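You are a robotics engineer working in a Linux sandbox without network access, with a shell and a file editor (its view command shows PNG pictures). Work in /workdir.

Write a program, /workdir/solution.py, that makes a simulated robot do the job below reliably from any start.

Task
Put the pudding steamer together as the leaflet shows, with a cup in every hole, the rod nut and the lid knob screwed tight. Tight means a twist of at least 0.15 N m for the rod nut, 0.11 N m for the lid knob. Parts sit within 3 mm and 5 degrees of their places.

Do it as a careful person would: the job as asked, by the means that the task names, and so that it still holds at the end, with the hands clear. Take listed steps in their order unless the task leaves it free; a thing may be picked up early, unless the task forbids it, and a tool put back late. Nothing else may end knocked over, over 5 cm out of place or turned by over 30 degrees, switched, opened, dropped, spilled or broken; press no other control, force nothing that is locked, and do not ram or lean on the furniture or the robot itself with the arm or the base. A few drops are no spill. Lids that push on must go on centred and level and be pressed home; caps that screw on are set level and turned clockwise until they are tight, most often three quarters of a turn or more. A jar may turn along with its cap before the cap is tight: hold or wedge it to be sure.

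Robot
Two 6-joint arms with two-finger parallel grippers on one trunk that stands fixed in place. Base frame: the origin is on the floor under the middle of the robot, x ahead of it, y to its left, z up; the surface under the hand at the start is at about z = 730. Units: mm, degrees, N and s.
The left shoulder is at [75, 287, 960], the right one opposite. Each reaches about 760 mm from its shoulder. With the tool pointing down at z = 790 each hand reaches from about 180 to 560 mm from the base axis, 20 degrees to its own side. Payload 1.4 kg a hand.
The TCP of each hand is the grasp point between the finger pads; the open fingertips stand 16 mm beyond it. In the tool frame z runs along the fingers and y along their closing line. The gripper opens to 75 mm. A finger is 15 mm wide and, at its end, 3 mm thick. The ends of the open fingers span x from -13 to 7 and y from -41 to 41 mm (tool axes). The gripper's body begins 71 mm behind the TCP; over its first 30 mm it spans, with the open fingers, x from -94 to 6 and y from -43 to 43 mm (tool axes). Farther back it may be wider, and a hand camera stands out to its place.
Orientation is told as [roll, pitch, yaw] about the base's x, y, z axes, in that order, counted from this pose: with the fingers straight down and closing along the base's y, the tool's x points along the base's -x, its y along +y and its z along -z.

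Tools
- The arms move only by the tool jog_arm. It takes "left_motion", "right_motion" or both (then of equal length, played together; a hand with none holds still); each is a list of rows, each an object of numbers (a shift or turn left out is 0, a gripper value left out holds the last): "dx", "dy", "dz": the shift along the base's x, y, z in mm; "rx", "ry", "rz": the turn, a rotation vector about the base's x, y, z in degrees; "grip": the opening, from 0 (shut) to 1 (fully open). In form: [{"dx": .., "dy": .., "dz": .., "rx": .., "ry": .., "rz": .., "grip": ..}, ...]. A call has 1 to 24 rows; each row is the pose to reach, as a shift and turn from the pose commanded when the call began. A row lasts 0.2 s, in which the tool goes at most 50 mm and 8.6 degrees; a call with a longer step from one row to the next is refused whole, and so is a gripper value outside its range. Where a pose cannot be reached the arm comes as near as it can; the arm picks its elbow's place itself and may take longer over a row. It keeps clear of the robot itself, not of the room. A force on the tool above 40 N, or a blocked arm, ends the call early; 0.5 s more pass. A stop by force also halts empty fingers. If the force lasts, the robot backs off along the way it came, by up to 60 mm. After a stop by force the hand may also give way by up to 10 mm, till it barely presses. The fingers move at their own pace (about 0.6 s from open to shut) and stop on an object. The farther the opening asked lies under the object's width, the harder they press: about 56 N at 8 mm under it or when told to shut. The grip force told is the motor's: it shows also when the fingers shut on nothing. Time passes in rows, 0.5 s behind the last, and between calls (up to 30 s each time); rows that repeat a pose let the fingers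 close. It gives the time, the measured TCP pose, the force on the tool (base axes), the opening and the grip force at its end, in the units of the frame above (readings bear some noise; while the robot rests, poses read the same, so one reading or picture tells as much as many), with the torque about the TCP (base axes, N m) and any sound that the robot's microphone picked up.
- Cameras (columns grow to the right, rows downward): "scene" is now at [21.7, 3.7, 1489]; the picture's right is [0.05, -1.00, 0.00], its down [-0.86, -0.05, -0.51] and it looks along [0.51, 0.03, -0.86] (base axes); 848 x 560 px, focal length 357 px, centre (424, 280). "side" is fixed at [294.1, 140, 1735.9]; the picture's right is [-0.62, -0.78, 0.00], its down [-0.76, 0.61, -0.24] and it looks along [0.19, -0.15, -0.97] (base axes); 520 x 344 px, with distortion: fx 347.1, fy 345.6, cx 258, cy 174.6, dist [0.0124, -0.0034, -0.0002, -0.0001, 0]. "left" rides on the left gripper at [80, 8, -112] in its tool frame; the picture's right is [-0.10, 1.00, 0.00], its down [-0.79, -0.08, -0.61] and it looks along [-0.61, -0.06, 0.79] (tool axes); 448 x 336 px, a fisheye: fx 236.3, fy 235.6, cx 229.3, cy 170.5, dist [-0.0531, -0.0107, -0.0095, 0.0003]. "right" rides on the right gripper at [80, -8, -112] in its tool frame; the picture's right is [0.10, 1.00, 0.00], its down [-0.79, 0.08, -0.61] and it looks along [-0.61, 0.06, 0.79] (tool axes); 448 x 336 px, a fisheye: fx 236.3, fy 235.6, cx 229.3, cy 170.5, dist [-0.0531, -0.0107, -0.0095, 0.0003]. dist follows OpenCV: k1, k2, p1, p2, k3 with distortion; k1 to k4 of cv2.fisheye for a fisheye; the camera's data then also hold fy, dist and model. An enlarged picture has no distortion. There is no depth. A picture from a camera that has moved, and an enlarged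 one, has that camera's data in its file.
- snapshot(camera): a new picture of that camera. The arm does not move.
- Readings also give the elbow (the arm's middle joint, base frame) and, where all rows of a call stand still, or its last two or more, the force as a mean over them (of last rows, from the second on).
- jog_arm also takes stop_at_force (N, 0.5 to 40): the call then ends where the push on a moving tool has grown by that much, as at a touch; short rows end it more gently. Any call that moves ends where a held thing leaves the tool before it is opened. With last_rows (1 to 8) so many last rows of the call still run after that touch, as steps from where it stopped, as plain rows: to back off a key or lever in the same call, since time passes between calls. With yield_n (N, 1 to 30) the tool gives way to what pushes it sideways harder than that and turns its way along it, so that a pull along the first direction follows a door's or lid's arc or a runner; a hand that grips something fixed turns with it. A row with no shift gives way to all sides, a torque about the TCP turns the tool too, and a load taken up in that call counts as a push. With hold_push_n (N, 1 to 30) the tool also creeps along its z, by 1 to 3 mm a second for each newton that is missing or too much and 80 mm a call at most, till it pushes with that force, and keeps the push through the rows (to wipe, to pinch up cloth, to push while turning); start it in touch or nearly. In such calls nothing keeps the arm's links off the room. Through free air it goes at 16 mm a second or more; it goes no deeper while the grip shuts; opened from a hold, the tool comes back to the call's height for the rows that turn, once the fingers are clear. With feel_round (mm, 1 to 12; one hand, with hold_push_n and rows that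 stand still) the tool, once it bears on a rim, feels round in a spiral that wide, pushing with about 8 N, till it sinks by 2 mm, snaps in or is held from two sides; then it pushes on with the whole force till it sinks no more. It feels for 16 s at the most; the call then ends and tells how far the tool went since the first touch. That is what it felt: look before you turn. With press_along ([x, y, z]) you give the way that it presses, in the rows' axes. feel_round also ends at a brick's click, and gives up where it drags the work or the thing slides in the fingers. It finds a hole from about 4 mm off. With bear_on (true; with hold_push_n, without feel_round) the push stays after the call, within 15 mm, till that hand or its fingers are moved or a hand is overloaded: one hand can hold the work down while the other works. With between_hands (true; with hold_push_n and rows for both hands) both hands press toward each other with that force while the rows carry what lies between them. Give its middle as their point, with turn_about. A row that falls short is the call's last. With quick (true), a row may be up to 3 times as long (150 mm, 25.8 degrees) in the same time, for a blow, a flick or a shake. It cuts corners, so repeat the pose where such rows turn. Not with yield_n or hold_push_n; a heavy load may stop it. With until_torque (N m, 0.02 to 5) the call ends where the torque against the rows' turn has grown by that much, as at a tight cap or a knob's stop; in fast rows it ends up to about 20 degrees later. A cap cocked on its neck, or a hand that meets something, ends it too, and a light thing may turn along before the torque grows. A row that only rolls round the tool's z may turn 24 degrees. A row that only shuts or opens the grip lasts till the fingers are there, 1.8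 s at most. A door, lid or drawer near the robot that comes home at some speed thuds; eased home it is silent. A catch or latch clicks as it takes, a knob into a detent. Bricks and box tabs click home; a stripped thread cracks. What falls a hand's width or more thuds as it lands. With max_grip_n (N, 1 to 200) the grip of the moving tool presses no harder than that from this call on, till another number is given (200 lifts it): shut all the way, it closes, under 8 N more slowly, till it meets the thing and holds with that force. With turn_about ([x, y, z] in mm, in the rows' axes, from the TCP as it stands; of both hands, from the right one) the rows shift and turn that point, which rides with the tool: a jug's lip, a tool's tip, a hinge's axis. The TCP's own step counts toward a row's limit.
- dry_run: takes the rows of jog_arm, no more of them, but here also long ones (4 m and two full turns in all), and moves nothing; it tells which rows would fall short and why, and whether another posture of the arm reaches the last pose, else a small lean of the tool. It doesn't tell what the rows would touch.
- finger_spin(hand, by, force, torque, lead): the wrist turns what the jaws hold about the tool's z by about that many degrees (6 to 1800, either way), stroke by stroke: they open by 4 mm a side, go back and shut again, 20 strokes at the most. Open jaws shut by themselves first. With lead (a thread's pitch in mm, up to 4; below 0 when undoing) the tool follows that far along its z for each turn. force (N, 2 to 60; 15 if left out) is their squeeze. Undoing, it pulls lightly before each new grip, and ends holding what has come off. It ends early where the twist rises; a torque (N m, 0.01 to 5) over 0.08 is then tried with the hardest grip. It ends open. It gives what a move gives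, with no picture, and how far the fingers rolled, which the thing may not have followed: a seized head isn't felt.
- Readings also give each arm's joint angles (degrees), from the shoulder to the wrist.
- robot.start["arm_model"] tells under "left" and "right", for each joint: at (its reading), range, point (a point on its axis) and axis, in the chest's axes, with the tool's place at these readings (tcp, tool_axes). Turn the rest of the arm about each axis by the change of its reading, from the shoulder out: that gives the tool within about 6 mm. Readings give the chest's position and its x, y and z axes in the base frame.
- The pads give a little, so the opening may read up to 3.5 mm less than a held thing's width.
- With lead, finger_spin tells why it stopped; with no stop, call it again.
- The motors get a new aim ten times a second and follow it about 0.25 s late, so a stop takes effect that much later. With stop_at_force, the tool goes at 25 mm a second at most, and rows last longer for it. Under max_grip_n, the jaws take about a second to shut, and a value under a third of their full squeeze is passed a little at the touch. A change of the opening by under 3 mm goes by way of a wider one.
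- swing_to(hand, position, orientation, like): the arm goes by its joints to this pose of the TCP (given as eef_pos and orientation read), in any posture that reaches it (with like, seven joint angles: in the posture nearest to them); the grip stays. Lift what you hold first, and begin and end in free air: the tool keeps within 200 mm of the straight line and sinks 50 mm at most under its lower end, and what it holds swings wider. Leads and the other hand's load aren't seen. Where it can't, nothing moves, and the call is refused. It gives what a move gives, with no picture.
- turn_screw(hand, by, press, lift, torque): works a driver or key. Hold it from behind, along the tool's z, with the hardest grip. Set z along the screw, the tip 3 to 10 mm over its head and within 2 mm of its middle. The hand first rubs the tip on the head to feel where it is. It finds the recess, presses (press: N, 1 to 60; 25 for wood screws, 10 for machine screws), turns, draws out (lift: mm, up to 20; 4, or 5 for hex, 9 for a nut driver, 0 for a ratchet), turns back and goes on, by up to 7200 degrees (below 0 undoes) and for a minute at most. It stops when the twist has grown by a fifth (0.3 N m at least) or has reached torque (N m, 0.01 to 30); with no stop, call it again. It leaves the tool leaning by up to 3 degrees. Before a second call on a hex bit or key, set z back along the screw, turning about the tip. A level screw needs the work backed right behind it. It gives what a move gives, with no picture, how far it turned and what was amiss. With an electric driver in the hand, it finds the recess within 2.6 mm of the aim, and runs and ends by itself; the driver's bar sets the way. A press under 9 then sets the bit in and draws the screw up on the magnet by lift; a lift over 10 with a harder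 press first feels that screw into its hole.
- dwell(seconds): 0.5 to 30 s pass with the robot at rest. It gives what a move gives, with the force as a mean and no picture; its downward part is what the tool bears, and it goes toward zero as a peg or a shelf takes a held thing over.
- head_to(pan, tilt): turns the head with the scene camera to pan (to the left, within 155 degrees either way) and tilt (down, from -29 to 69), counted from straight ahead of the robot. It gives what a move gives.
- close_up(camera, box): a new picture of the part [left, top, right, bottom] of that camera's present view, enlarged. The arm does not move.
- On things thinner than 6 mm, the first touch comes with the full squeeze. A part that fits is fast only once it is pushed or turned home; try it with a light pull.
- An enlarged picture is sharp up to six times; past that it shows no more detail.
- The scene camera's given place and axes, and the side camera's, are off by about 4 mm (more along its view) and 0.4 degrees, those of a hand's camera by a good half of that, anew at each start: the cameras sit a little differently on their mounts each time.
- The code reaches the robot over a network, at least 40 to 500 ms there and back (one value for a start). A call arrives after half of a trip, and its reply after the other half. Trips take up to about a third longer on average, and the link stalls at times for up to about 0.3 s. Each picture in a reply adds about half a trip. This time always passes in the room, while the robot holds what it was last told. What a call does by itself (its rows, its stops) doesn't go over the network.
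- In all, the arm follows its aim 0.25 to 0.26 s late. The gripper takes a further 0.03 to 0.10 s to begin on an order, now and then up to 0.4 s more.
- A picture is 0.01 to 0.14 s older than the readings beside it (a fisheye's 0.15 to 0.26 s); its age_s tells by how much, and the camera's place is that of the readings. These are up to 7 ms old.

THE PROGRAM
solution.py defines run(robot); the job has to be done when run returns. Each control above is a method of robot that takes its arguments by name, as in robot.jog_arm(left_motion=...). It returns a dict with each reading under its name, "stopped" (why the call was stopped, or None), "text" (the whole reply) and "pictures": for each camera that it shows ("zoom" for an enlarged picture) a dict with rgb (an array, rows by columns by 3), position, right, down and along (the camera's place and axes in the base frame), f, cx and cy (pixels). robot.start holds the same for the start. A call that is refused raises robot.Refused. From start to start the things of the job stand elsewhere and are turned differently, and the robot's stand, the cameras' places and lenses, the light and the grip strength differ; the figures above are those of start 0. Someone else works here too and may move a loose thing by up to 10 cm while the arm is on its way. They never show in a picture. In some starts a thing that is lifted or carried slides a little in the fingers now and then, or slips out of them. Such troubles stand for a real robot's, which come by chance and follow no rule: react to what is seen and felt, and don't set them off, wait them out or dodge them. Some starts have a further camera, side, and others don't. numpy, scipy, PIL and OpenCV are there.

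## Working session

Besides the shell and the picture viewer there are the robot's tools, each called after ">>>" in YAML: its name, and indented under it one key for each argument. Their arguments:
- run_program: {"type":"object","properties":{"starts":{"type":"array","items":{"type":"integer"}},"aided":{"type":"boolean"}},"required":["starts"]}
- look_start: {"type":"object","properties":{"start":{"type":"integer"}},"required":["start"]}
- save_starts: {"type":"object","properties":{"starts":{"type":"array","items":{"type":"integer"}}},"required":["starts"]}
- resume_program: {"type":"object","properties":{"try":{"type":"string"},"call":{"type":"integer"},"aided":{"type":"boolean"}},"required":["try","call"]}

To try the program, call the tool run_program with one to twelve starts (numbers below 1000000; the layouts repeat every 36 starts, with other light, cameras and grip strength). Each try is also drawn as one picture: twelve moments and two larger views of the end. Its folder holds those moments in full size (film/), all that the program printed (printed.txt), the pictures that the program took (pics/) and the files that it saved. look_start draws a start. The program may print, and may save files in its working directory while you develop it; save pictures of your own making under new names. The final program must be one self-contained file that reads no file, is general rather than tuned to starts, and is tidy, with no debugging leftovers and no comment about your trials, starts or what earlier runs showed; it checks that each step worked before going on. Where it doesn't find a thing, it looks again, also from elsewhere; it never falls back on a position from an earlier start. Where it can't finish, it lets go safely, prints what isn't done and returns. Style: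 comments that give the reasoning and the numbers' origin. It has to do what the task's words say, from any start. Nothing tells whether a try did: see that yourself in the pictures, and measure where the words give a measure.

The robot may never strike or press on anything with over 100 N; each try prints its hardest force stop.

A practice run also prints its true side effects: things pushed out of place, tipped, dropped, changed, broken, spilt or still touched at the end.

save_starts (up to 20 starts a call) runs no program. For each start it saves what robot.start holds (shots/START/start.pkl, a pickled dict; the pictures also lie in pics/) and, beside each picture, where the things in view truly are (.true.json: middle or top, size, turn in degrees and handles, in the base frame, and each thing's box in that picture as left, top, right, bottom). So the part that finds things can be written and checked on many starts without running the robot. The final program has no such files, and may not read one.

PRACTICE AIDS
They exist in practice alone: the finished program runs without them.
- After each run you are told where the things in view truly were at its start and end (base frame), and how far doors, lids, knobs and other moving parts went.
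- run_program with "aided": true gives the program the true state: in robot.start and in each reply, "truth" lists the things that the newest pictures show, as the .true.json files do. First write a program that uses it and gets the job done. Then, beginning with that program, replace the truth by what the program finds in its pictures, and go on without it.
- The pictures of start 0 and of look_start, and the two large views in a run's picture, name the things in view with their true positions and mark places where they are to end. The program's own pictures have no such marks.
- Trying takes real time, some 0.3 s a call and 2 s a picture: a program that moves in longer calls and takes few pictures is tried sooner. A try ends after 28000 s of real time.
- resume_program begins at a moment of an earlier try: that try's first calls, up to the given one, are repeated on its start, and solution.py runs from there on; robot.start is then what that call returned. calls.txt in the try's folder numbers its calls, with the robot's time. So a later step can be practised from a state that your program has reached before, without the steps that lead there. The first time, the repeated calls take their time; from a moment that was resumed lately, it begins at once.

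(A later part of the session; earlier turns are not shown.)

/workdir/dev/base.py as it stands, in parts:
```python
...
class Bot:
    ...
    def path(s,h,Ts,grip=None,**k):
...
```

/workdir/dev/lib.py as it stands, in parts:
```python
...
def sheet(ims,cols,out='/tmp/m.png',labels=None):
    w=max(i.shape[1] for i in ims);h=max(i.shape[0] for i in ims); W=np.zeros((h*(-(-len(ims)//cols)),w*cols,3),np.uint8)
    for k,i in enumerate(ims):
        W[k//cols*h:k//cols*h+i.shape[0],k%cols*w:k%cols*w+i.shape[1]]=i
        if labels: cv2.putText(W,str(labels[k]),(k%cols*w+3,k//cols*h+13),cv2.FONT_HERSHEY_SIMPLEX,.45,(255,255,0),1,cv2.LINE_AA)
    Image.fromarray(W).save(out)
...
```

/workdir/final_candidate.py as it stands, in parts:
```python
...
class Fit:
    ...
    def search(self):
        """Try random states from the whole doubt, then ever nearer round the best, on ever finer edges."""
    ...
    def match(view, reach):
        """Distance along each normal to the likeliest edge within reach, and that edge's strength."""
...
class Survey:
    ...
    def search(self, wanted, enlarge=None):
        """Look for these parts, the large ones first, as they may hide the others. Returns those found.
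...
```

View /workdir/runs/040_start41/film.png

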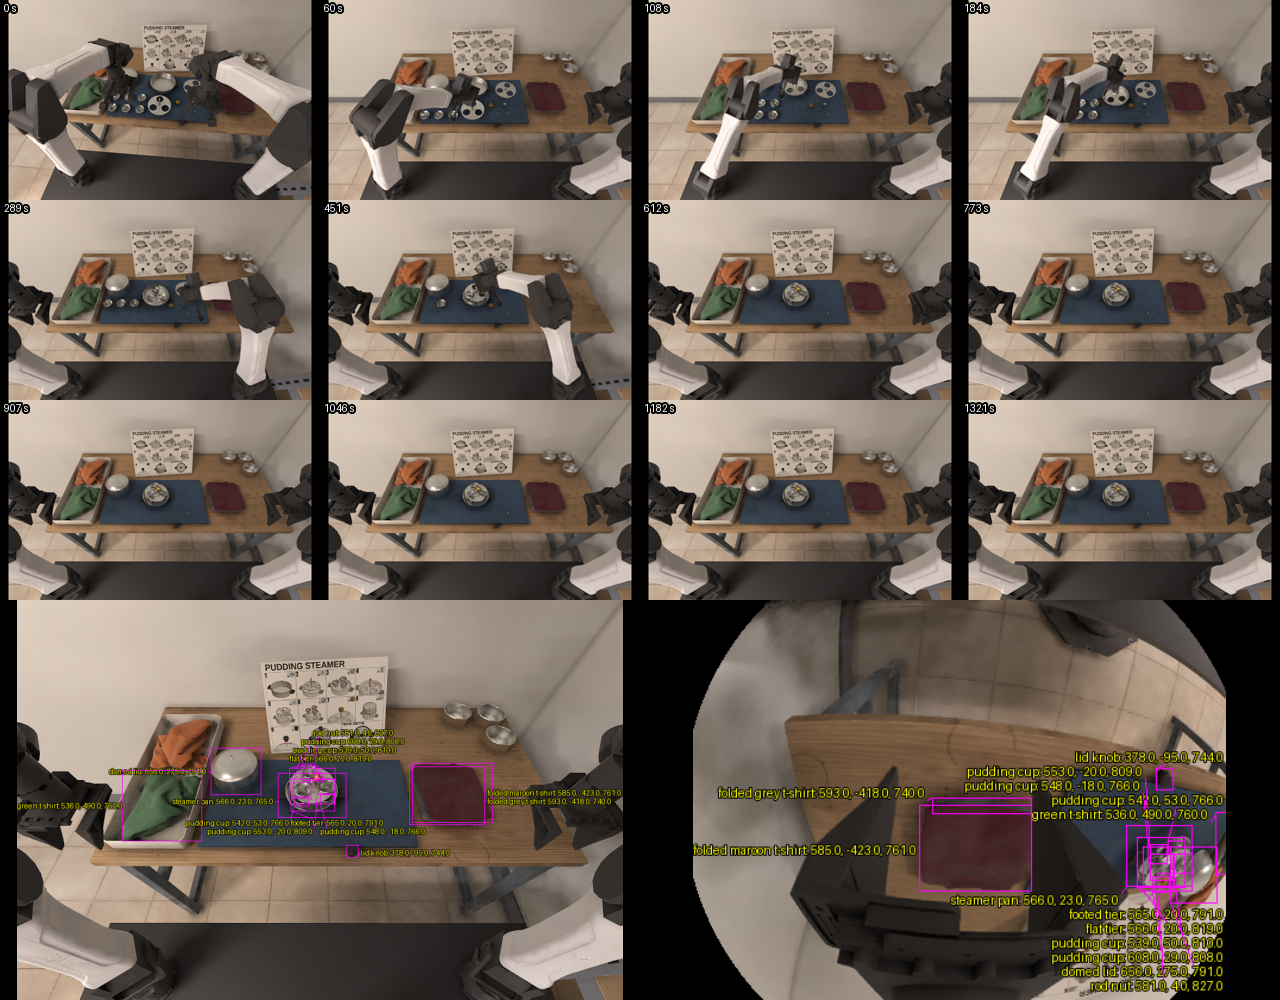

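```bash
cd /workdir/runs/040_start41; rm -f /tmp/m.png; sed -n 355,400p calls.txt | awk '{printf "%s:%s:%s ", $1,$2, substr($4,1,4)} END{print ""}'; ls pics | grep png | awk -F_ '$1>=345 && $1<=445' | tr '\n' ' '
```

```text
355:545.1:jog_ 356:547.0:jog_ 357:548.8:jog_ 358:550.7:jog_ 359:552.6:jog_ 360:554.5:jog_ 361:556.0:jog_ 362:557.7:jog_ 363:557.8:snap 364:558.1:clos 365:560.2:jog_ 366:562.1:jog_ 367:564.0:jog_ 368:565.9:jog_ 369:567.7:jog_ 370:569.2:jog_ 371:570.9:jog_ 372:571.1:snap 373:571.4:clos 374:573.5:jog_ 375:575.1:jog_ 376:576.8:jog_ 377:577.0:snap 378:577.2:clos 379:579.4:jog_ 380:581.3:jog_ 381:583.1:jog_ 382:585.0:jog_ 383:586.9:jog_ 384:588.4:jog_ 385:590.1:jog_ 386:590.2:snap 387:590.5:clos 388:592.6:jog_ 389:594.1:jog_ 390:595.2:jog_ 391:599.9:jog_ 392:601.6:jog_ 393:603.7:jog_ 394:603.9:snap 395:604.1:clos 396:605.5:jog_ 397:606.8:jog_ 398:611.9:jog_ 399:612.0:snap 400:612.4:clos 
346_left.png 347_zoom.png 351_left.png 352_zoom.png 355_left.png 356_zoom.png 358_left.png 359_zoom.png 365_left.png 366_zoom.png 370_right.png 371_zoom.png 377_right.png 378_zoom.png 381_right.png 382_zoom.png 387_right.png 388_zoom.png 390_right.png 391_zoom.png 405_right.png 406_zoom.png 415_right.png 416_zoom.png 420_right.png 421_zoom.png 430_right.png 431_zoom.png 438_right.png 439_zoom.png 443_scene.png 444_zoom.png 445_zoom.png 
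```

```bash
cd /workdir/dev; cat > /tmp/sh.py <<'EOF'
import sys; sys.path.insert(0,'/workdir/dev')
from lib import *
d='/workdir/runs/'+sys.argv[1]+'/pics/'; S=int(sys.argv[2]); cols=int(sys.argv[3])
import glob
fs=[glob.glob(d+f'{int(n):03d}_*.png')[0] for n in sys.argv[4:]]
ims=[]
for f in fs:
    im=Image.open(f).convert('RGB'); ims.append(np.array(im.resize((S*im.width//max(im.size),S*im.height//max(im.size)),Image.LANCZOS)))
sheet(ims,cols,labels=[os.path.basename(f) for f in fs])
EOF
cp /tmp/sh.py /workdir/dev/pics.py; python3 pics.py 040_start41 400 3 382 388 391 406 416 421 431 439 438
```

```text
(no output)
```

View /tmp/m.png

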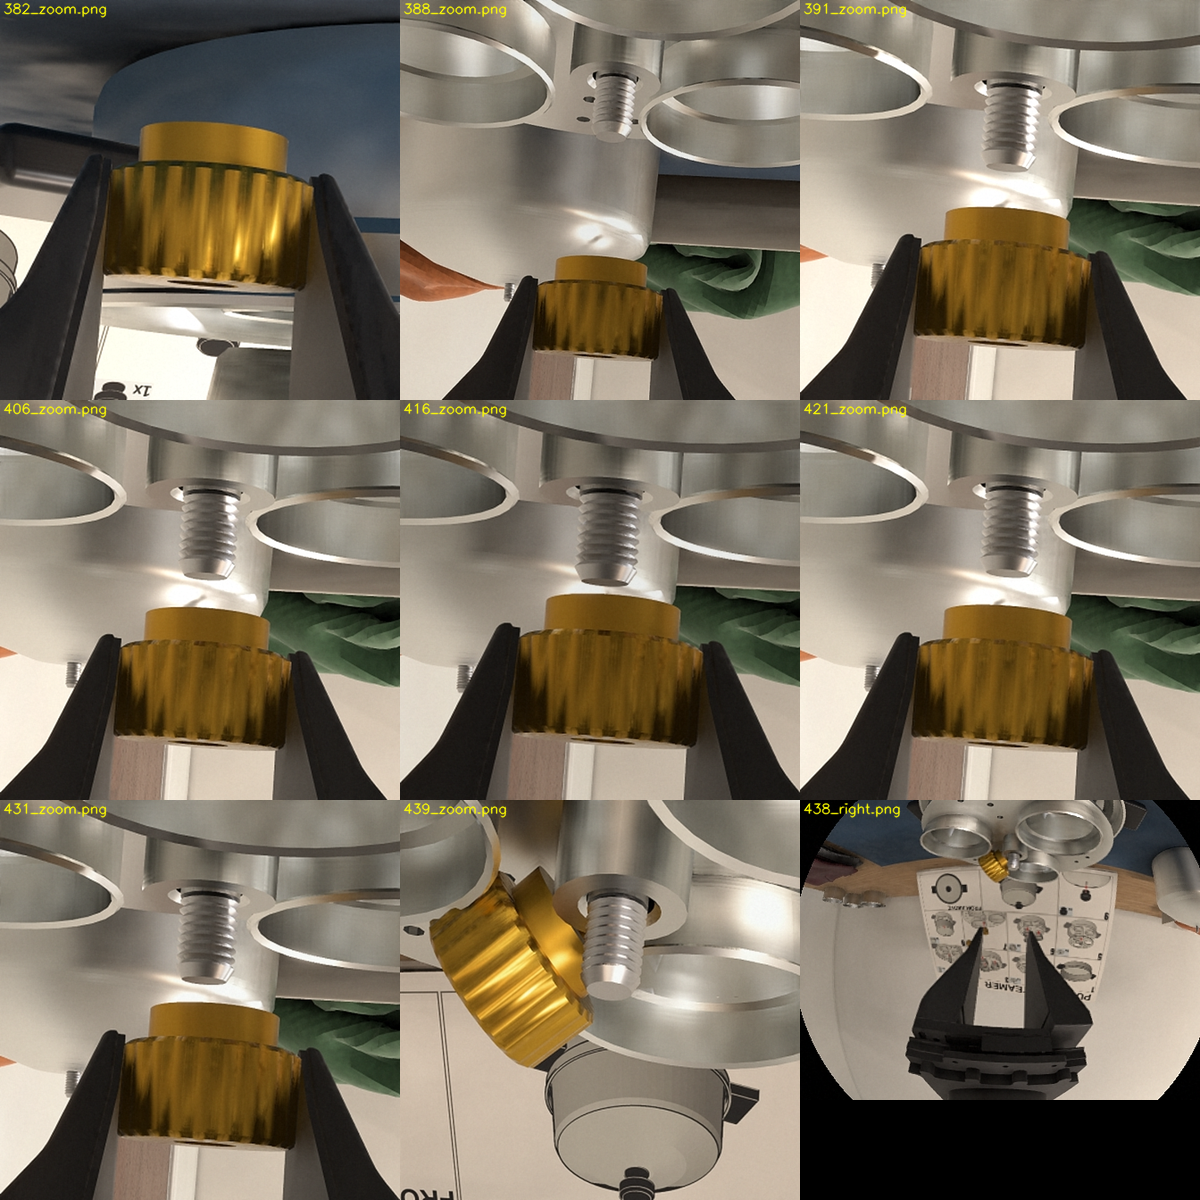

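```bash
cd /workdir; cat > dev/gates.py <<'EOF'
import sys,re,glob
rows=[]
for f in sorted(sum([glob.glob(f'/workdir/runs/{p}*/log.txt') for p in sys.argv[1:]],[])):
    name=None
    for l in open(f):
        m=re.match(r'\s*\d+ put (\w+ ?\w*) \[([-\d.]+) ([-\d.]+)',l)
        if m: name=m[1].strip(); n=0; pitch=None; xy=(m[2],m[3]); hs=[]; continue
        if not name: continue
        m=re.search(r'travel= ([lr])(-?\d+)/',l)
        if m and pitch is None: pitch=int(m[2]); arm=m[1]
        if 'land= pass_gate' in l: n+=1
        m=re.search(r'look_at=.*over seat \[\S+ \S+ (\S+)\]',l)
        if m: hs.append(m[1])
        if 'put=' in l or 'TROUBLE' in l:
            rows.append((name,pitch,n,'T' if 'TROUBLE' in l else '',f.split('/')[-2],hs)); name=None
for nm in ('nut','knob','tube','flat tier','cup','lid','footed tier'):
    r=sorted([x for x in rows if x[0]==nm and x[1] is not None],key=lambda x:x[1])
    if nm=='cup':
        import collections; d=collections.defaultdict(list)
        for x in r: d[x[1]//10*10].append(x[2])
        print(nm,{k:(len(v),round(sum(v)/len(v),2)) for k,v in d.items()})
    else: print(nm,' '.join(f'{p}:{n}{t}'+(f'({h[0]})' if h else '') for _,p,n,t,_,h in r))
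EOF
python3 dev/gates.py 02 03 | cut -c1-900; grep -h -A12 ' put nut' runs/034_start1[489]/log.txt | grep -oE 'foot:[0-9]+:[0-9.]+' | tr '\n' ' '
```

```text
nut 9:4(7.4) 10:6 10:2 14:4 15:4 15:4(7.2) 19:2(7.6) 20:4 20:2(7.0) 25:2 25:2(7.7) 30:5 34:4(7.9) 34:2(7.5) 44:4(7.9)
knob 10:4 10:2 15:5(3.9) 16:2(3.6) 16:2(4.0) 20:2 20:4 20:2(4.2) 25:2 25:2(4.2) 25:2(3.6) 30:2 30:2(4.1) 39:2(4.4) 40:2(4.0)
tube 10:1 10:1 11:1 11:1(-1.1) 15:1 15:1 15:1(-0.7) 15:3(-0.5) 16:1 20:3 20:3 20:1(-0.3) 20:1(-1.2) 20:1(-1.8) 21:1 30:1(-0.8) 35:1 35:1(-0.5)
flat tier 10:1T 10:1 10:1 10:1(0.2) 15:1 15:1 15:1(0.2) 15:1(0.3) 20:1 20:1 20:3(0.1) 20:1(-0.0) 30:1 30:1 30:1(0.1) 30:1(0.1) 35:1 40:1(0.4) 41:1
cup {0: (11, 1.0), 10: (31, 1.0), 20: (43, 1.4), 30: (18, 1.0), 40: (7, 1.0), 50: (1, 1.0)}
lid 30:2 30:2(-0.8) 35:2(-0.7) 35:2(0.1) 35:2(1.8) 35:2(0.3) 36:4 36:2(0.4) 40:2 41:2 45:0T 45:2 45:4 45:2(0.5) 45:2(-0.1) 45:2(0.4)
footed tier 10:2 10:2 10:2(0.2) 15:2 15:2(0.2) 30:2 30:2 30:2(-0.2) 35:2 35:2(0.1) 40:2(0.2) 40:2(0.2) 45:2 50:2 50:2(0.3) 51:2 55:2 55:2 55:2 55:2(0.3)
foot:47:0.83 foot:29:0.83 foot:48:0.69 foot:59:0.76 foot:62:0.74 foot:53:0.91 
```

```bash
cd /workdir && wc -l src/* && cat src/s9_job.py
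```

```text
    11 src/head.txt
   116 src/s1_geometry.py
   244 src/s2_parts.py
   226 src/s3_vision.py
   250 src/s4_arm.py
   254 src/s5_survey.py
   241 src/s6_scene.py
   253 src/s7_planner.py
   507 src/s8_hands.py
    93 src/s9_job.py
  2195 total
# ======================================================================================
# The job: the leaflet's steps, one after the other, with a fresh look after any trouble.
# ======================================================================================

MOST_TRIES = 12  # moves in a row that get the job no further; a seat takes three at most if all goes well
MOST_PULLS = 4


class Job:
    def __init__(self, robot):
        self.link = Link(robot)
        self.scene = Scene(self.link)
        self.hands = Hands(self.link, self.scene)
        self.pulls, self.sure = 0, False

    def left_to_do(self):
        return [seat for seat in self.scene.seats if not seat.done]

    def clear_hands(self):
        for arm in self.hands.arms:
            self.hands.loosen(arm)
            self.hands.park(arm)

    def take_stock(self):
        """Find everything anew, and empty the hands."""
        scene, hands = self.scene, self.hands
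        self.clear_hands()
        if scene.camera is None:
            self.link.call("head_to", pan=0, tilt=55)
        scene.survey([arm.held for arm in hands.arms if arm.held])
        for arm in hands.arms:
            hands.put_aside(arm)
            if not arm.calibrated:
                hands.calibrate(arm)
        hands.look_round()
        self.sure = True

    def step(self, seat):
        """Do the next thing that a seat needs."""
        hands = self.hands
        if seat.part:
            hands.screw(seat)
            return
        clear = not any(map(self.scene.in_pan, self.scene.loose()))
        if clear and seat.base == "footed tier" and seat.name != "nut":  # the rod is still bare, and can be pinched
            while self.pulls < MOST_PULLS and length(hands.planner.pull()):
                self.pulls += 1
                hands.pull_pan(hands.planner.pull())
            hands.centre_tiers(OFF_CENTRE + 1)
        if clear and seat.name == "lid":  # turning the nut has pushed the tiers about in the pan, and the lid will hide them
            hands.inspect_stack()
            hands.centre_tiers(OFF_CENTRE)
        move, part = hands.planner.choose(seat)
        hands.pick(part, move)
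        if seat.name == "lid" and not clear:  # it has come to rest askew, and may have pushed the tiers
            hands.put_aside(move.arm)
        elif move.goal is None:
            hands.put(move.arm, seat)
        else:
            hands.set_down(move)

    def give_up(self):
        """Put down what is still held, and draw the hands back."""
        for arm in self.hands.arms:
            for deed in (self.hands.loosen, self.hands.put_aside, self.hands.let_go_if_low, self.hands.park):
                try:
                    deed(arm)
                except Trouble as trouble:
                    print(f"While clearing the {arm.name} hand: {trouble}.")
        print("Not done: " + (", ".join(seat.name for seat in self.left_to_do()) or "the last check") + ".")

    def run(self):
        planner, tries, least_left = self.hands.planner, 0, len(LEAFLET)
        while tries < MOST_TRIES:
            try:
                if not self.sure or not self.left_to_do():
                    self.take_stock()
                if not self.left_to_do():
                    print("The steamer is put together.")
                    return
                self.step(self.left_to_do()[0])
            except Trouble as trouble:
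                print(f"Setback: {trouble}.")
                self.sure = False
                planner.failures += [planner.attempt] if planner.attempt else []
            tries, planner.attempt = tries + 1, None
            if len(self.left_to_do()) < least_left:
                tries, least_left, planner.failures = 0, len(self.left_to_do()), []
        self.give_up()


def run(robot):
    Job(robot).run()
```

```bash
cd /workdir && cat src/s8_hands.py
```

```text
# ======================================================================================
# Picking parts up and putting them down, with a look before each touch and one after it.
# ======================================================================================

# Where a part is tried next when it does not go in: mm along the camera's line of sight, which is
# the least sure, and across it. The chamfers take up about 1.3 mm.
TRIES = [(0, 0), (1.7, 0), (-1.7, 0), (0, 1.7), (0, -1.7), (3.4, 0), (-3.4, 0), (1.7, 1.7), (-1.7, -1.7), (1.7, -1.7), (-1.7, 1.7)]

TWIST_MARGIN = 0.06  # the wrist's friction adds up to 0.04 N m to the reading, and the rest is for its noise
OFF_CENTRE = 1.5  # of the 3 mm allowed; the cameras tell it to about 0.7 mm

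# Places for a hand to look from, above all parts: the arm's turn outward from the board's middle, its reach,
# the height over the table, the hand's own turn outward, and its pitch.
NEAR_VIEWS = [(15, 340, 185, 0, 5), (5, 420, 175, -25, 25), (0, 370, 160, 35, 20)]
FAR_VIEWS = [(35, 450, 170, -70, 10), (0, 440, 170, 0, 15), (10, 440, 170, 70, 10)]


class Hands:
    def __init__(self, link, scene):
        self.link, self.scene = link, scene
        self.arms = [Arm(link, name) for name in ("left", "right")]
        self.planner = Planner(scene, self.arms)

    # ---- looking ----

    def pictures(self, arm, focus=()):
        """A picture of the hand's camera and, if points are given, an enlarged one that holds them.
        The joints sometimes creep on for a second after a move, and the pictures are then taken again."""
        for _ in range(5):
            before = arm.read()
            pictures = [Picture(self.link.snapshot(arm.name))]
            pixels = pictures[0].project(carry(inverse(arm.pose() @ arm.mount), np.reshape(focus, (-1, 3))))
            pixels = pixels[pictures[0].inside(pixels, -40)]
            if len(pixels):
                half = np.clip(np.ptp(pixels, axis=0).max() / 2 + 12, 38, 130)
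                middle = np.clip((pixels.min(0) + pixels.max(0)) / 2, half, [447 - half, 335 - half])
                pictures.append(Picture(self.link.close_up(arm.name, np.r_[middle - half, middle + half])))
            if length(step_between(before, arm.read())) < 0.3:
                break
        return pictures

    def find_fingers(self, arm):
        """Measure where the camera sits from the fingers' outline: its given place is off by 2 to 4 mm."""
        tips = carry(arm.pose(), [[5, -50, 16], [5, 50, 16], [5, 0, -25]])
        camera, fingers = Body(arm.mount), Body(np.eye(4), shape=Gripper(arm.opening()))
        fit = Fit(self.pictures(arm, tips), camera, [fingers], [Freedom([camera], [3, 3, 3, 0.25, 0.25, 0.25])])
        if fit.search().refine().support(fingers) < 0.5:
            return False
        arm.mount = fit.pose_of(camera)
        return True

    def locate(self, arm, pictures, freedoms=()):
        """Fit the camera to all known parts, and move those that have a freedom to where they are seen."""
        tool, before, slopes = arm.expect()
        camera = Body(tool @ arm.mount)
        screens = [Body(tool, shape=Gripper(arm.opening()))]
        if arm.held:
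            screens.append(Body(tool @ arm.held.pose, arm.held.name))
        parts = [self.scene.board] + self.scene.parts
        root = np.linalg.cholesky(before)
        fit = Fit(pictures, camera, parts, [Freedom([camera] + screens, root, tool[:3, 3]), *freedoms], screens,
                  [Freedom([part], part.doubt, part.middle()) for part in parts]).search().refine()
        if sum(fit.count(part) for part in parts if fit.support(part) > 0.5) < min(40, sum(map(fit.count, parts)) / 2 - 5):
            raise Trouble(f"the {arm.name} hand's camera does not show what was expected")
        arm.learn(slopes, before, root @ fit.state[:6], root @ fit.spread[:6, :6] @ root.T)
        for part in parts:
            part.pose = fit.pose_of(part, minor=False)
        return fit

    def look_at(self, arm, part, doubt, play=1.0):
        """See where a part at rest is and, if it is on the steamer, how that has moved."""
        freedoms = self.scene.play(play) * self.scene.in_pan(part) + [Freedom([part], doubt, part.middle())]
        support = self.locate(arm, self.pictures(arm, part.skin()), freedoms).support(part)
        if support < 0.45:
            raise Trouble(f"the {part.name} is not where it was expected: {support:.0%} of its edges are seen")

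    def inspect_held(self, arm, pictures):
        """Fit the pose of the held part in the tool's axes, searching wider if it has slid in the fingers.
        The lid hangs level from its stud, and its mirroring wall would only mislead about its lean."""
        held, fingers = arm.held, Body(np.eye(4), shape=Gripper(arm.opening()))
        if abs(arm.opening() - HANDLING[held.name].width) > 4.5:
            raise Trouble(f"the {held.name} has left the fingers")
        doubt = np.array([2, 0.7, 2] + ([0.2] * 3 if held.name == "lid" else [1.5, 3, 1.5]))
        screens = [fingers] + [Body(inverse(arm.pose()) @ pan.pose, "pan") for pan in self.scene.stack()[:1]]
        fit = None
        for scale in (1, 2.5, 4):
            wider = Fit(pictures, Body(arm.mount), [held], [Freedom([held], doubt * [scale, 1, scale, 1, scale, 1], PINCH)], screens)
            if wider.search().refine().support(held) > (fit.support(held) + 0.05 if fit else -1):
                fit = wider
            if fit.support(held) > 0.65:
                break
        if fit.support(held) < 0.35:
            raise Trouble(f"the {held.name} is not seen in the fingers")
        held.pose = fit.pose_of(held)

    def go_to_view(self, arm, turn_out, reach, rise, aside, pitch):
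        yaw = heading(self.scene.board.place() - arm.shoulder) + turn_out * arm.side
        place = (arm.shoulder + reach * toward(yaw)) * [1, 1, 0] + (TABLE + rise) * UP
        self.make_way(arm)
        self.travel(arm, pose(tool_axes(yaw + aside * arm.side, pitch), place), FULL_OPENING)

    def calibrate(self, arm):
        """Learn where an arm's camera sits, and the arm's errors."""
        fingers_found = False
        for view in NEAR_VIEWS:
            self.go_to_view(arm, *view)
            fingers_found = fingers_found or self.find_fingers(arm)
            self.locate(arm, self.pictures(arm))
        arm.calibrated = True

    def look_round(self):
        """Look for missing parts with the hands' cameras, which see behind what hides them from the head."""
        for arm, view in itertools.product(self.arms, FAR_VIEWS + NEAR_VIEWS[:1]):
            if self.scene.missing():
                self.go_to_view(arm, *view)
                pictures = self.pictures(arm)
                self.locate(arm, pictures)
                camera, fingers = Body(arm.pose() @ arm.mount), Body(arm.pose(), shape=Gripper(arm.opening()))
                survey = Survey(self.scene, pictures[0], camera, self.scene.parts, [fingers])
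                self.scene.parts += survey.search(self.scene.missing(), lambda part: self.pictures(arm, part.skin())[-1])

    # ---- moving ----

    @staticmethod
    def lifted(arm, tool, height):
        """The pose raised to this height, and drawn in toward the shoulder if it is out of reach there."""
        inward = unit((arm.shoulder - tool[:3, 3]) * [1, 1, 0])
        for draw in range(0, 120, 10):
            raised = shifted(tool, max(0, height - tool[2, 3]) * UP + draw * inward)
            if arm.reaches(raised, margin=1):
                return raised
        return tool

    def travel(self, arm, goal, grip=None):
        """Go up, across and down to the goal, so that the hand and what it holds pass over everything."""
        start = arm.pose()
        hang, reach = (HANDLING[arm.held.name].height + 15, arm.held.shape.radius + 60) if arm.held else (25, 110)
        height = max(self.scene.highest(start[:3, 3], goal[:3, 3], reach) + hang + 20, min(start[2, 3], goal[2, 3]))
        first, last = self.lifted(arm, start, height), self.lifted(arm, goal, height)
        rising = [joints for joints in map(arm.joints_for, arm.straight(start, first)) if joints is not None] or [arm.target]
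        falling = arm.postures([goal] + arm.straight(goal, last))[::-1]
        across = []
        for share in np.linspace(0, 1, 9)[1:-1]:
            joints = rising[-1] + share * (falling[0] - rising[-1])
            raised = arm.joints_for(self.lifted(arm, arm.true_pose(joints), height))
            across.append(joints if raised is None else raised)
        arm.follow(rising + across + falling, 30.0 if arm.held else 45.0, grip)

    def park(self, arm):
        """To the arm's own side, clear of the board and of the head's view. A held part stays upright."""
        axes = tool_axes(0, np.clip(upright_pitch(arm.held.pose), 0, 55) if arm.held else 0)
        goal = pose(axes, [270, 470 * arm.side, 990] + (axes - DOWN) @ HAND)
        if length(arm.pose()[:3, 3] - goal[:3, 3]) > 30:
            self.travel(arm, goal)

    def make_way(self, arm):
        for other in self.arms:
            if other is not arm:
                self.park(other)

    # ---- taking ----

    def approach(self, arm, part, hold):
        """Bring the open fingers round a part."""
        way, lean = way_off(part), 0 if abs(part.pose[2, 2]) > 0.9999 else 3
        doubt = np.array([2.5, 2.5, 0, lean, lean, 2 + lean])
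        if self.scene.in_pan(part):
            doubt = np.array([0, 0, 1, 0, 0, 0]) if part in self.scene.stack() else np.array([2.5, 2.5, 2.5, 3, 3, 3])
        above = headroom(part, part.pose @ inverse(hold))

        def tool(rise):
            return shifted(part.pose @ inverse(hold), rise * way)

        self.planner.attempt = (arm, part.name, tool(0)[:3, :3])
        self.make_way(arm)
        self.travel(arm, tool(above + RUN_UP), wide_opening(part.name))
        self.scene.ruled_out.append((part.name, part.middle()))
        self.look_at(arm, part, doubt, 2)
        self.scene.ruled_out.pop()
        for _ in range(3):
            arm.land(tool(above), point=PINCH)
            arm.sink(tool(0), 8.0)
            if not self.planner.blind(arm, tool(0)):
                self.look_at(arm, part, doubt / 2)
            miss = carry(inverse(tool(0)) @ arm.pose(), PINCH) - PINCH
            if (abs(miss) < [3, 4, 3]).all():  # a pad is 10 mm wide at its end, and the fingers centre the part
                return
            arm.slide(tool(above), 8.0)
        raise Trouble(f"the fingers came to rest {length(miss):.0f} mm from their place on the {part.name}")

    @staticmethod
    def pinch(arm, name, squeeze):
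        for _ in range(2):  # the gripper is sometimes late
            arm.grip(0, squeeze)
            if arm.opening() < HANDLING[name].width + 2:
                break
        if abs(arm.opening() - HANDLING[name].width) > 4.5:
            raise Trouble(f"the fingers closed to {arm.opening():.0f} mm on the {name}")

    def pick(self, part, move):
        arm, handling = move.arm, HANDLING[part.name]
        self.approach(arm, part, move.hold)
        self.pinch(arm, part.name, handling.squeeze)
        hold = inverse(arm.pose()) @ part.pose
        arm.held = Body(shifted(hold, [0, -carry(hold, handling.height * UP)[1], 0]), part.name)  # the fingers centre it
        self.scene.parts.remove(part)
        self.scene.last_held = part.name
        lifted = shifted(arm.pose(), 35 * UP)
        arm.slide(shifted(lifted, 35 * UP) if self.planner.blind(arm, lifted) else lifted, 8.0)
        self.inspect_held(arm, self.pictures(arm, carry(arm.pose(), arm.held.skin())))

    # ---- putting ----

    def let_go(self, arm, rest, opening):
        """Take off any push, open and rise. Returns the part, which should now have this pose."""
        part = Body(rest, arm.held.name)
        if arm.miss()[2] > 5:
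            arm.slide(arm.pose(), 5.0)
        arm.grip(opening)
        arm.held = None
        self.scene.parts.append(part)
        arm.slide(shifted(arm.pose(), 40 * UP), 8.0)
        return part

    def set_down(self, move):
        """Put the held part on a free spot of the board."""
        arm = move.arm
        goal = move.goal @ inverse(move.hold)
        goal = shifted(goal, (move.goal[2, 3] + (arm.held.shape.skin @ move.goal[2, :3]).min() - carry(goal, arm.held.skin())[:, 2].min()) * UP)
        self.travel(arm, shifted(goal, 25 * UP))
        self.locate(arm, self.pictures(arm))
        arm.land(shifted(goal, 10 * UP), 2.0, 2)
        arm.sink(shifted(goal, -2 * UP), 5.0)
        part = self.let_go(arm, move.rest, wide_opening(arm.held.name))
        self.look_at(arm, part, [4, 4, 0, 0, 0, 2 if standing(part) else 8])

    @staticmethod
    def pass_gate(arm, aim, look, top, play, threaded):
        """Lower the held part through a narrow place; aim gives the tool's pose for a shift from the seat.
        Returns the sideways shift with which it went in.

        Where the part is stopped tells how far the camera misjudges distances, and so also how far the aim is off
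        along its line of sight. A threaded part sinks by only 4 to 6 mm, so it first taps the thread's end on purpose."""
        sight = aim(np.zeros(3))[:3, :3] @ (arm.held.place() - arm.mount[:3, 3])
        ahead, slope = unit(sight * [1, 1, 0]), length(sight[:2]) / -sight[2]
        error = None
        for count, (forward, aside) in enumerate([(0, 5.5)] * threaded + TRIES):
            shift = (forward - 0.8 * slope * (error or 0)) * ahead + aside * np.cross(UP, ahead) + (top + (error or 0)) * UP
            arm.land(aim(shift + 4.5 * UP), play, 5, arm.held.place())
            for depth in (8,) if aside > 5 else (10, 14):
                arm.slide(aim(shift - depth * UP), 5.0)
                height = (carry(arm.pose(), arm.held.place()) - carry(aim(shift), arm.held.place()))[2]
                if aside < 5 and height < (-2.6 if threaded else -4):
                    return shift * [1, 1, 0]
                if height > -1:  # any lower, it may be only the joints' friction that holds it up
                    break
            if error is None:
                error = float(np.clip(height, -3.5, 3.5))
            arm.slide(aim(shift + 5 * UP), 5.0)
            if count:  # the touch may have moved the part in the fingers, or the steamer
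                look(1, top)
        raise Trouble(f"the {arm.held.name} does not go into its place")

    @staticmethod
    def lower(arm, aim, shift, seat):
        """Lower the held part from its last gate till it barely touches its seat: a push would also shove it aside.
        Where it sticks on the way, the hand circles a little; if that does not help, its own weight may."""
        def height():
            return carry(arm.pose(), arm.held.place())[2] - seat.place()[2]

        for _ in range(6):
            goal = max(height() - 22, -2)  # 22 mm beyond a stop, the arm presses with about 15 N
            arm.slide(aim(shift + goal * UP), 8.0)
            if height() < 4:
                return
            if height() > goal + 8:
                arm.follow(arm.postures([aim(shift + 2 * toward(angle) + (height() - 6) * UP) for angle in range(0, 720, 60)]))

    def put(self, arm, seat):
        """Bring the held part to its seat, let it go, and see that it sits."""
        held, gates = arm.held, HANDLING[seat.name].gates
        threaded = seat.name in THREADS

        def delivery():
            yaw = self.planner.delivery(arm, held.pose, seat, reserve=False)[1]
            if yaw is None:
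                raise Trouble(f"the {seat.name} cannot be brought to its seat as it is held")
            return yaw

        def aim(shift, angle=0):
            return pose(rz(yaw + angle), seat.target() + shift) @ inverse(held.pose)

        def look(play, gate):
            below = carry(pose(place=seat.place() + (gate - 12) * UP), held.shape.skin)
            pictures = self.pictures(arm, np.r_[carry(arm.pose(), held.skin()), below])
            self.inspect_held(arm, pictures)
            base = self.scene.one(seat.base)
            fit = self.locate(arm, pictures, self.scene.play(play))
            if fit.count(base) > 20 and fit.support(base) < 0.35:
                raise Trouble(f"the {seat.base} is not where it was seen")

        yaw, hover = delivery(), gates[0][0] + HOVER
        self.travel(arm, aim((hover + RUN_UP) * UP))
        arm.land(aim(hover * UP), 3.0, 2)
        look(2, gates[0][0])
        if seat.yaws() is not None or not arm.reaches(aim(hover * UP), aim(0 * UP), margin=1):
            yaw = delivery()
        for top, play in gates:
            arm.land(aim((top + 4.5) * UP), 2 * play, 3, held.place())
            look(1, top)
            shift = self.pass_gate(arm, aim, look, top, play, threaded)
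        height = gates[0][0] - 5 if threaded else 0
        try:
            if threaded:
                arm.follow(arm.postures([aim(shift + height * UP, -angle) for angle in np.linspace(0, FIRST_TURN, 10)]),
                           press=THREADS[seat.name].push)
            else:
                self.lower(arm, aim, shift, seat)
        finally:  # drawn back from here, the part might take the steamer along
            part = self.let_go(arm, pose(rz(yaw), seat.target() + height * UP), narrow_opening(seat.name))
        seat.part = part  # if it has dragged the steamer along, the two have moved as one
        try:
            self.look_at(arm, part, [1.5, 1.5, 1.5, 1, 1, 2], 1.5)
        finally:
            seat.vacate()
        if not seat.fill(part):
            raise Trouble(f"the {part.name} sits {length(part.place() - seat.place()):.0f} mm off its seat "
                          f"and leans by {lean_of(part.pose):.0f} degrees")

    # ---- screwing ----

    def screw(self, seat):
        """Run a threaded part down in clockwise strokes, watching the gap under it close, then tighten it."""
        part, thread, height = seat.part, THREADS[seat.name], HANDLING[seat.name].height
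        arm, pitch, half = self.planner.strokes(part)
        outward = heading(part.place() - arm.shoulder)

        def tool(aside, rise=0):
            return pinching(part.place(height + rise), tool_axes(outward + aside, pitch))

        def arc(start, end, rise=0):
            return arm.postures([tool(aside, rise) for aside in np.linspace(start, end, 2 + int(abs(end - start) / 10))])

        self.approach(arm, part, inverse(tool(half)) @ part.pose)
        advance, gaps, push = thread.pitch * half / 180, [], thread.firm_push
        while len(gaps) < 15 + 10 / advance:
            gaps.append(part.place()[2] - seat.place()[2])
            stalled = len(gaps) > 8 and np.mean(gaps[-8:-5]) - np.mean(gaps[-3:]) < advance
            if stalled and gaps[-1] > 2.5:
                if gaps[0] - gaps[-1] < 1.5 and gaps[-1] > HANDLING[seat.name].gates[0][0] - 7.5:
                    seat.vacate()  # it has never caught, and can be lifted off
                raise Trouble(f"the {seat.name} does not run down its thread, and stands {gaps[-1]:.0f} mm high")
            firm = stalled or gaps[-1] < 1.0
            arm.slide(tool(half))
            self.pinch(arm, seat.name, 200 if firm else 18)
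            end, twist = -half, 0
            if firm:
                end, twist = self.tighten(arm, tool, half, push, thread.twist)
                push = min(push + 2 * (twist > thread.twist), thread.firm_push + 5)
            else:
                arm.follow(arc(half, end), press=thread.push)
            part.pose = shifted(part.pose, -min(advance, max(gaps[-1], 0)) * UP)
            arm.slide(tool(end))
            arm.grip(HANDLING[seat.name].width + 13)
            arm.follow(arc(end, half, 3) + arm.postures([tool(half)]))
            if firm and seat.name == "nut":
                self.scene.find_turn(self.pictures(arm), Body(arm.pose() @ arm.mount), 2)
            self.look_at(arm, part, [0, 0, 1, 0, 0, 0], 1.5 if firm else 1)
            if twist > thread.twist + TWIST_MARGIN and part.place()[2] - seat.place()[2] < 2:
                seat.done = True
                arm.slide(tool(half, 40), 8.0)
                return
        raise Trouble(f"the {seat.name} does not come tight")

    @staticmethod
    def tighten(arm, tool, half, push, wanted):
        """One stroke in short steps, pressing hard. Returns where it ended, and the twist as a median of its last four steps."""
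        arm.slide(tool(half), press=push)
        twists = [0] * 3
        for aside in np.arange(half - 10, -half - 1, -10):
            arm.follow(arm.postures([tool(aside)]), press=push)
            twists.append(arm.reading("torque")[2])
            if np.median(twists[-4:]) > wanted + TWIST_MARGIN:
                break
        return aside, np.median(twists[-4:])

    # ---- moving the stack ----

    def stack_grip(self, move):
        """The handle for the tiers, which is their rod or the nut on it, and an arm and a hold that can make this step with them."""
        handle = next((part for part in self.scene.stack() if part.name == "nut"), self.scene.one("footed tier"))

        def strain(option):
            tools = [nudged(handle.pose, share * move) @ inverse(option[1]) for share in (0.5, 1)]
            return max(self.planner.strain(option[0], tool, narrow_opening(handle.name), 40, spare=self.scene.stack()) for tool in tools)

        for _, (arm, hold) in self.planner.grips(handle, strain):
            return handle, arm, hold
        raise Trouble("no arm can move the tiers")

    def take_stack(self, move):
        handle, arm, hold = self.stack_grip(move)
        self.approach(arm, handle, hold)
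        self.pinch(arm, handle.name, 200)
        return arm

    def leave_stack(self, arm, play, press=0.0):
        arm.grip(arm.opening() + 12, press=press)
        arm.slide(shifted(arm.pose(), 35 * UP), 8.0)
        self.see_stack(arm, play)

    def inspect_stack(self):
        handle, arm, hold = self.stack_grip(np.zeros(6))
        self.make_way(arm)
        self.travel(arm, shifted(handle.pose @ inverse(hold), 35 * UP), wide_opening(handle.name))
        self.see_stack(arm, 2)

    def see_stack(self, arm, play):
        """Look at the pan and the tiers. Tiers that stand on their feet meet two thirds or more of their
        edges as drawn; those that have caught on the pan's ledge lean by 4 degrees or more, and meet under half."""
        pan, tier = self.scene.one("pan"), self.scene.one("footed tier")
        load, pictures = self.scene.load_of(tier), self.pictures(arm, pan.skin())
        fit = self.locate(arm, pictures, self.scene.play(play))
        if any(fit.support(part) < 0.6 for part in load if part.name.endswith("tier") and fit.count(part) > 60):
            fit = self.locate(arm, pictures, self.scene.play(play) + [Freedom(load, [2, 2, 3, 4, 4, 0], tier.middle())])
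        if fit.support(pan) < 0.45:
            raise Trouble("the pan is not where it was expected")
        if lean_of(tier.pose) < 2:
            self.scene.move_load(tier, pose(rz(yaw_of(tier)), np.r_[tier.middle()[:2], self.scene.seats[0].place()[2]]))

    def pull_pan(self, pull):
        """Slide the pan over the board by the footed tier, which bears against its wall."""
        arm = self.take_stack(np.r_[pull, 0, 0, 0])
        start, pan = arm.pose(), self.scene.one("pan")
        try:
            arm.slide(shifted(start, pull), 10.0, press=2)
            arm.slide(shifted(start, pull - arm.miss()[:3] * [1, 1, 0]), 10.0, press=2)  # the drag holds the hand back
        finally:
            self.scene.move_load(pan, shifted(pan.pose, (arm.pose() - start)[:3, 3] * [1, 1, 0]))
        arm.slide(arm.pose())
        self.leave_stack(arm, 3)

    def tiers_off(self):
        """The step that stands the tiers in the pan's middle and, once the nut is on, turns them as the leaflet shows
        them: with a cup square to the handles. That turn is clockwise, so as not to undo the nut."""
        tier, pan = self.scene.one("footed tier"), self.scene.one("pan")
        angle = wrap(yaw_of(pan) + 30 - yaw_of(tier) + 22, 60) - 22 if any(part.name == "nut" for part in self.scene.stack()) else 0
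        return step_between(tier.pose, pose(rz(yaw_of(tier) + angle), self.scene.seats[0].place()))

    def shift_tiers(self, arm):
        """Take the weight off the pinched tiers and stand them in their place. They have to stay below the pan's ledge,
        8 mm up, or they may catch on it; so the hand only bobs by 4 mm, to loosen its joints, till it sees them there."""
        tier = self.scene.one("footed tier")
        start, step = arm.pose(), self.tiers_off()
        weight = sum(0.9 if part.name.endswith("tier") else 0.15 for part in self.scene.load_of(tier))  # in N, by the force readings
        # Tiers that have caught on the ledge are drawn off it before they sink.
        tools = [nudged(start, step * ([share] * 2 + [share ** 8] + [share] * 3), tier.place()) for share in np.linspace(0, 1, 9)]
        arm.follow(arm.postures([shifted(tool, 2 * UP) for tool in tools]), press=-weight)
        self.scene.move_load(tier, nudged(tier.pose, step))
        for _ in range(6):
            arm.follow(arm.postures([shifted(tools[-1], rise * UP) for rise in (2.5, 2.5, 0.5, -1.5)]), press=-weight)
            self.see_stack(arm, 1.5)
            if length(self.tiers_off()[:2]) < 0.8 or lean_of(tier.pose) > 2:
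                break
            arm.aim = shifted(arm.aim, -0.7 * self.tiers_off()[:3])
        self.leave_stack(arm, 1.5, -weight)

    def centre_tiers(self, tolerance):
        def within(distance, angle):
            return length(self.tiers_off()[:2]) < distance and length(self.tiers_off()[3:]) < angle

        for _ in range(4):
            if within(tolerance, 3):
                return
            arm = self.take_stack(self.tiers_off())
            self.see_stack(arm, 1.5)
            self.shift_tiers(arm)
        if not within(tolerance + 0.8, 4):
            raise Trouble(f"the tiers stand {length(self.tiers_off()[:2]):.1f} mm off the pan's middle "
                          f"and lean by {lean_of(self.scene.one('footed tier').pose):.0f} degrees")

    # ---- after trouble ----

    @staticmethod
    def loosen(arm):
        """Forget a part that has left the fingers, and let go of what has to stay where it is."""
        if arm.held and abs(arm.opening() - HANDLING[arm.held.name].width) < 4.5:
            return
        arm.held = None
        if arm.pose()[2, 3] < TABLE + 190:
            arm.slide(arm.pose())
            arm.grip(min(arm.opening() + 10, 66) if arm.reading("gripper_force") > 3 else arm.opening())

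    def put_aside(self, arm):
        """Put what an arm holds down on the board, upright if it can."""
        if not arm.held:
            return
        spots = self.planner.spots(arm, arm.held.name, [])
        for lying in (False, True):
            for move in self.planner.set_downs(arm, arm.held.name, arm.held.pose, spots, lying):
                return self.set_down(move)
        raise Trouble(f"there is no room to put the {arm.held.name} down")

    def let_go_if_low(self, arm):
        """Release a part that has been stopped on its way down: it then rests on whatever stopped it."""
        if arm.held and carry(arm.pose(), arm.held.skin())[:, 2].min() < TABLE + 60:
            self.let_go(arm, arm.pose() @ arm.held.pose, wide_opening(arm.held.name))
```

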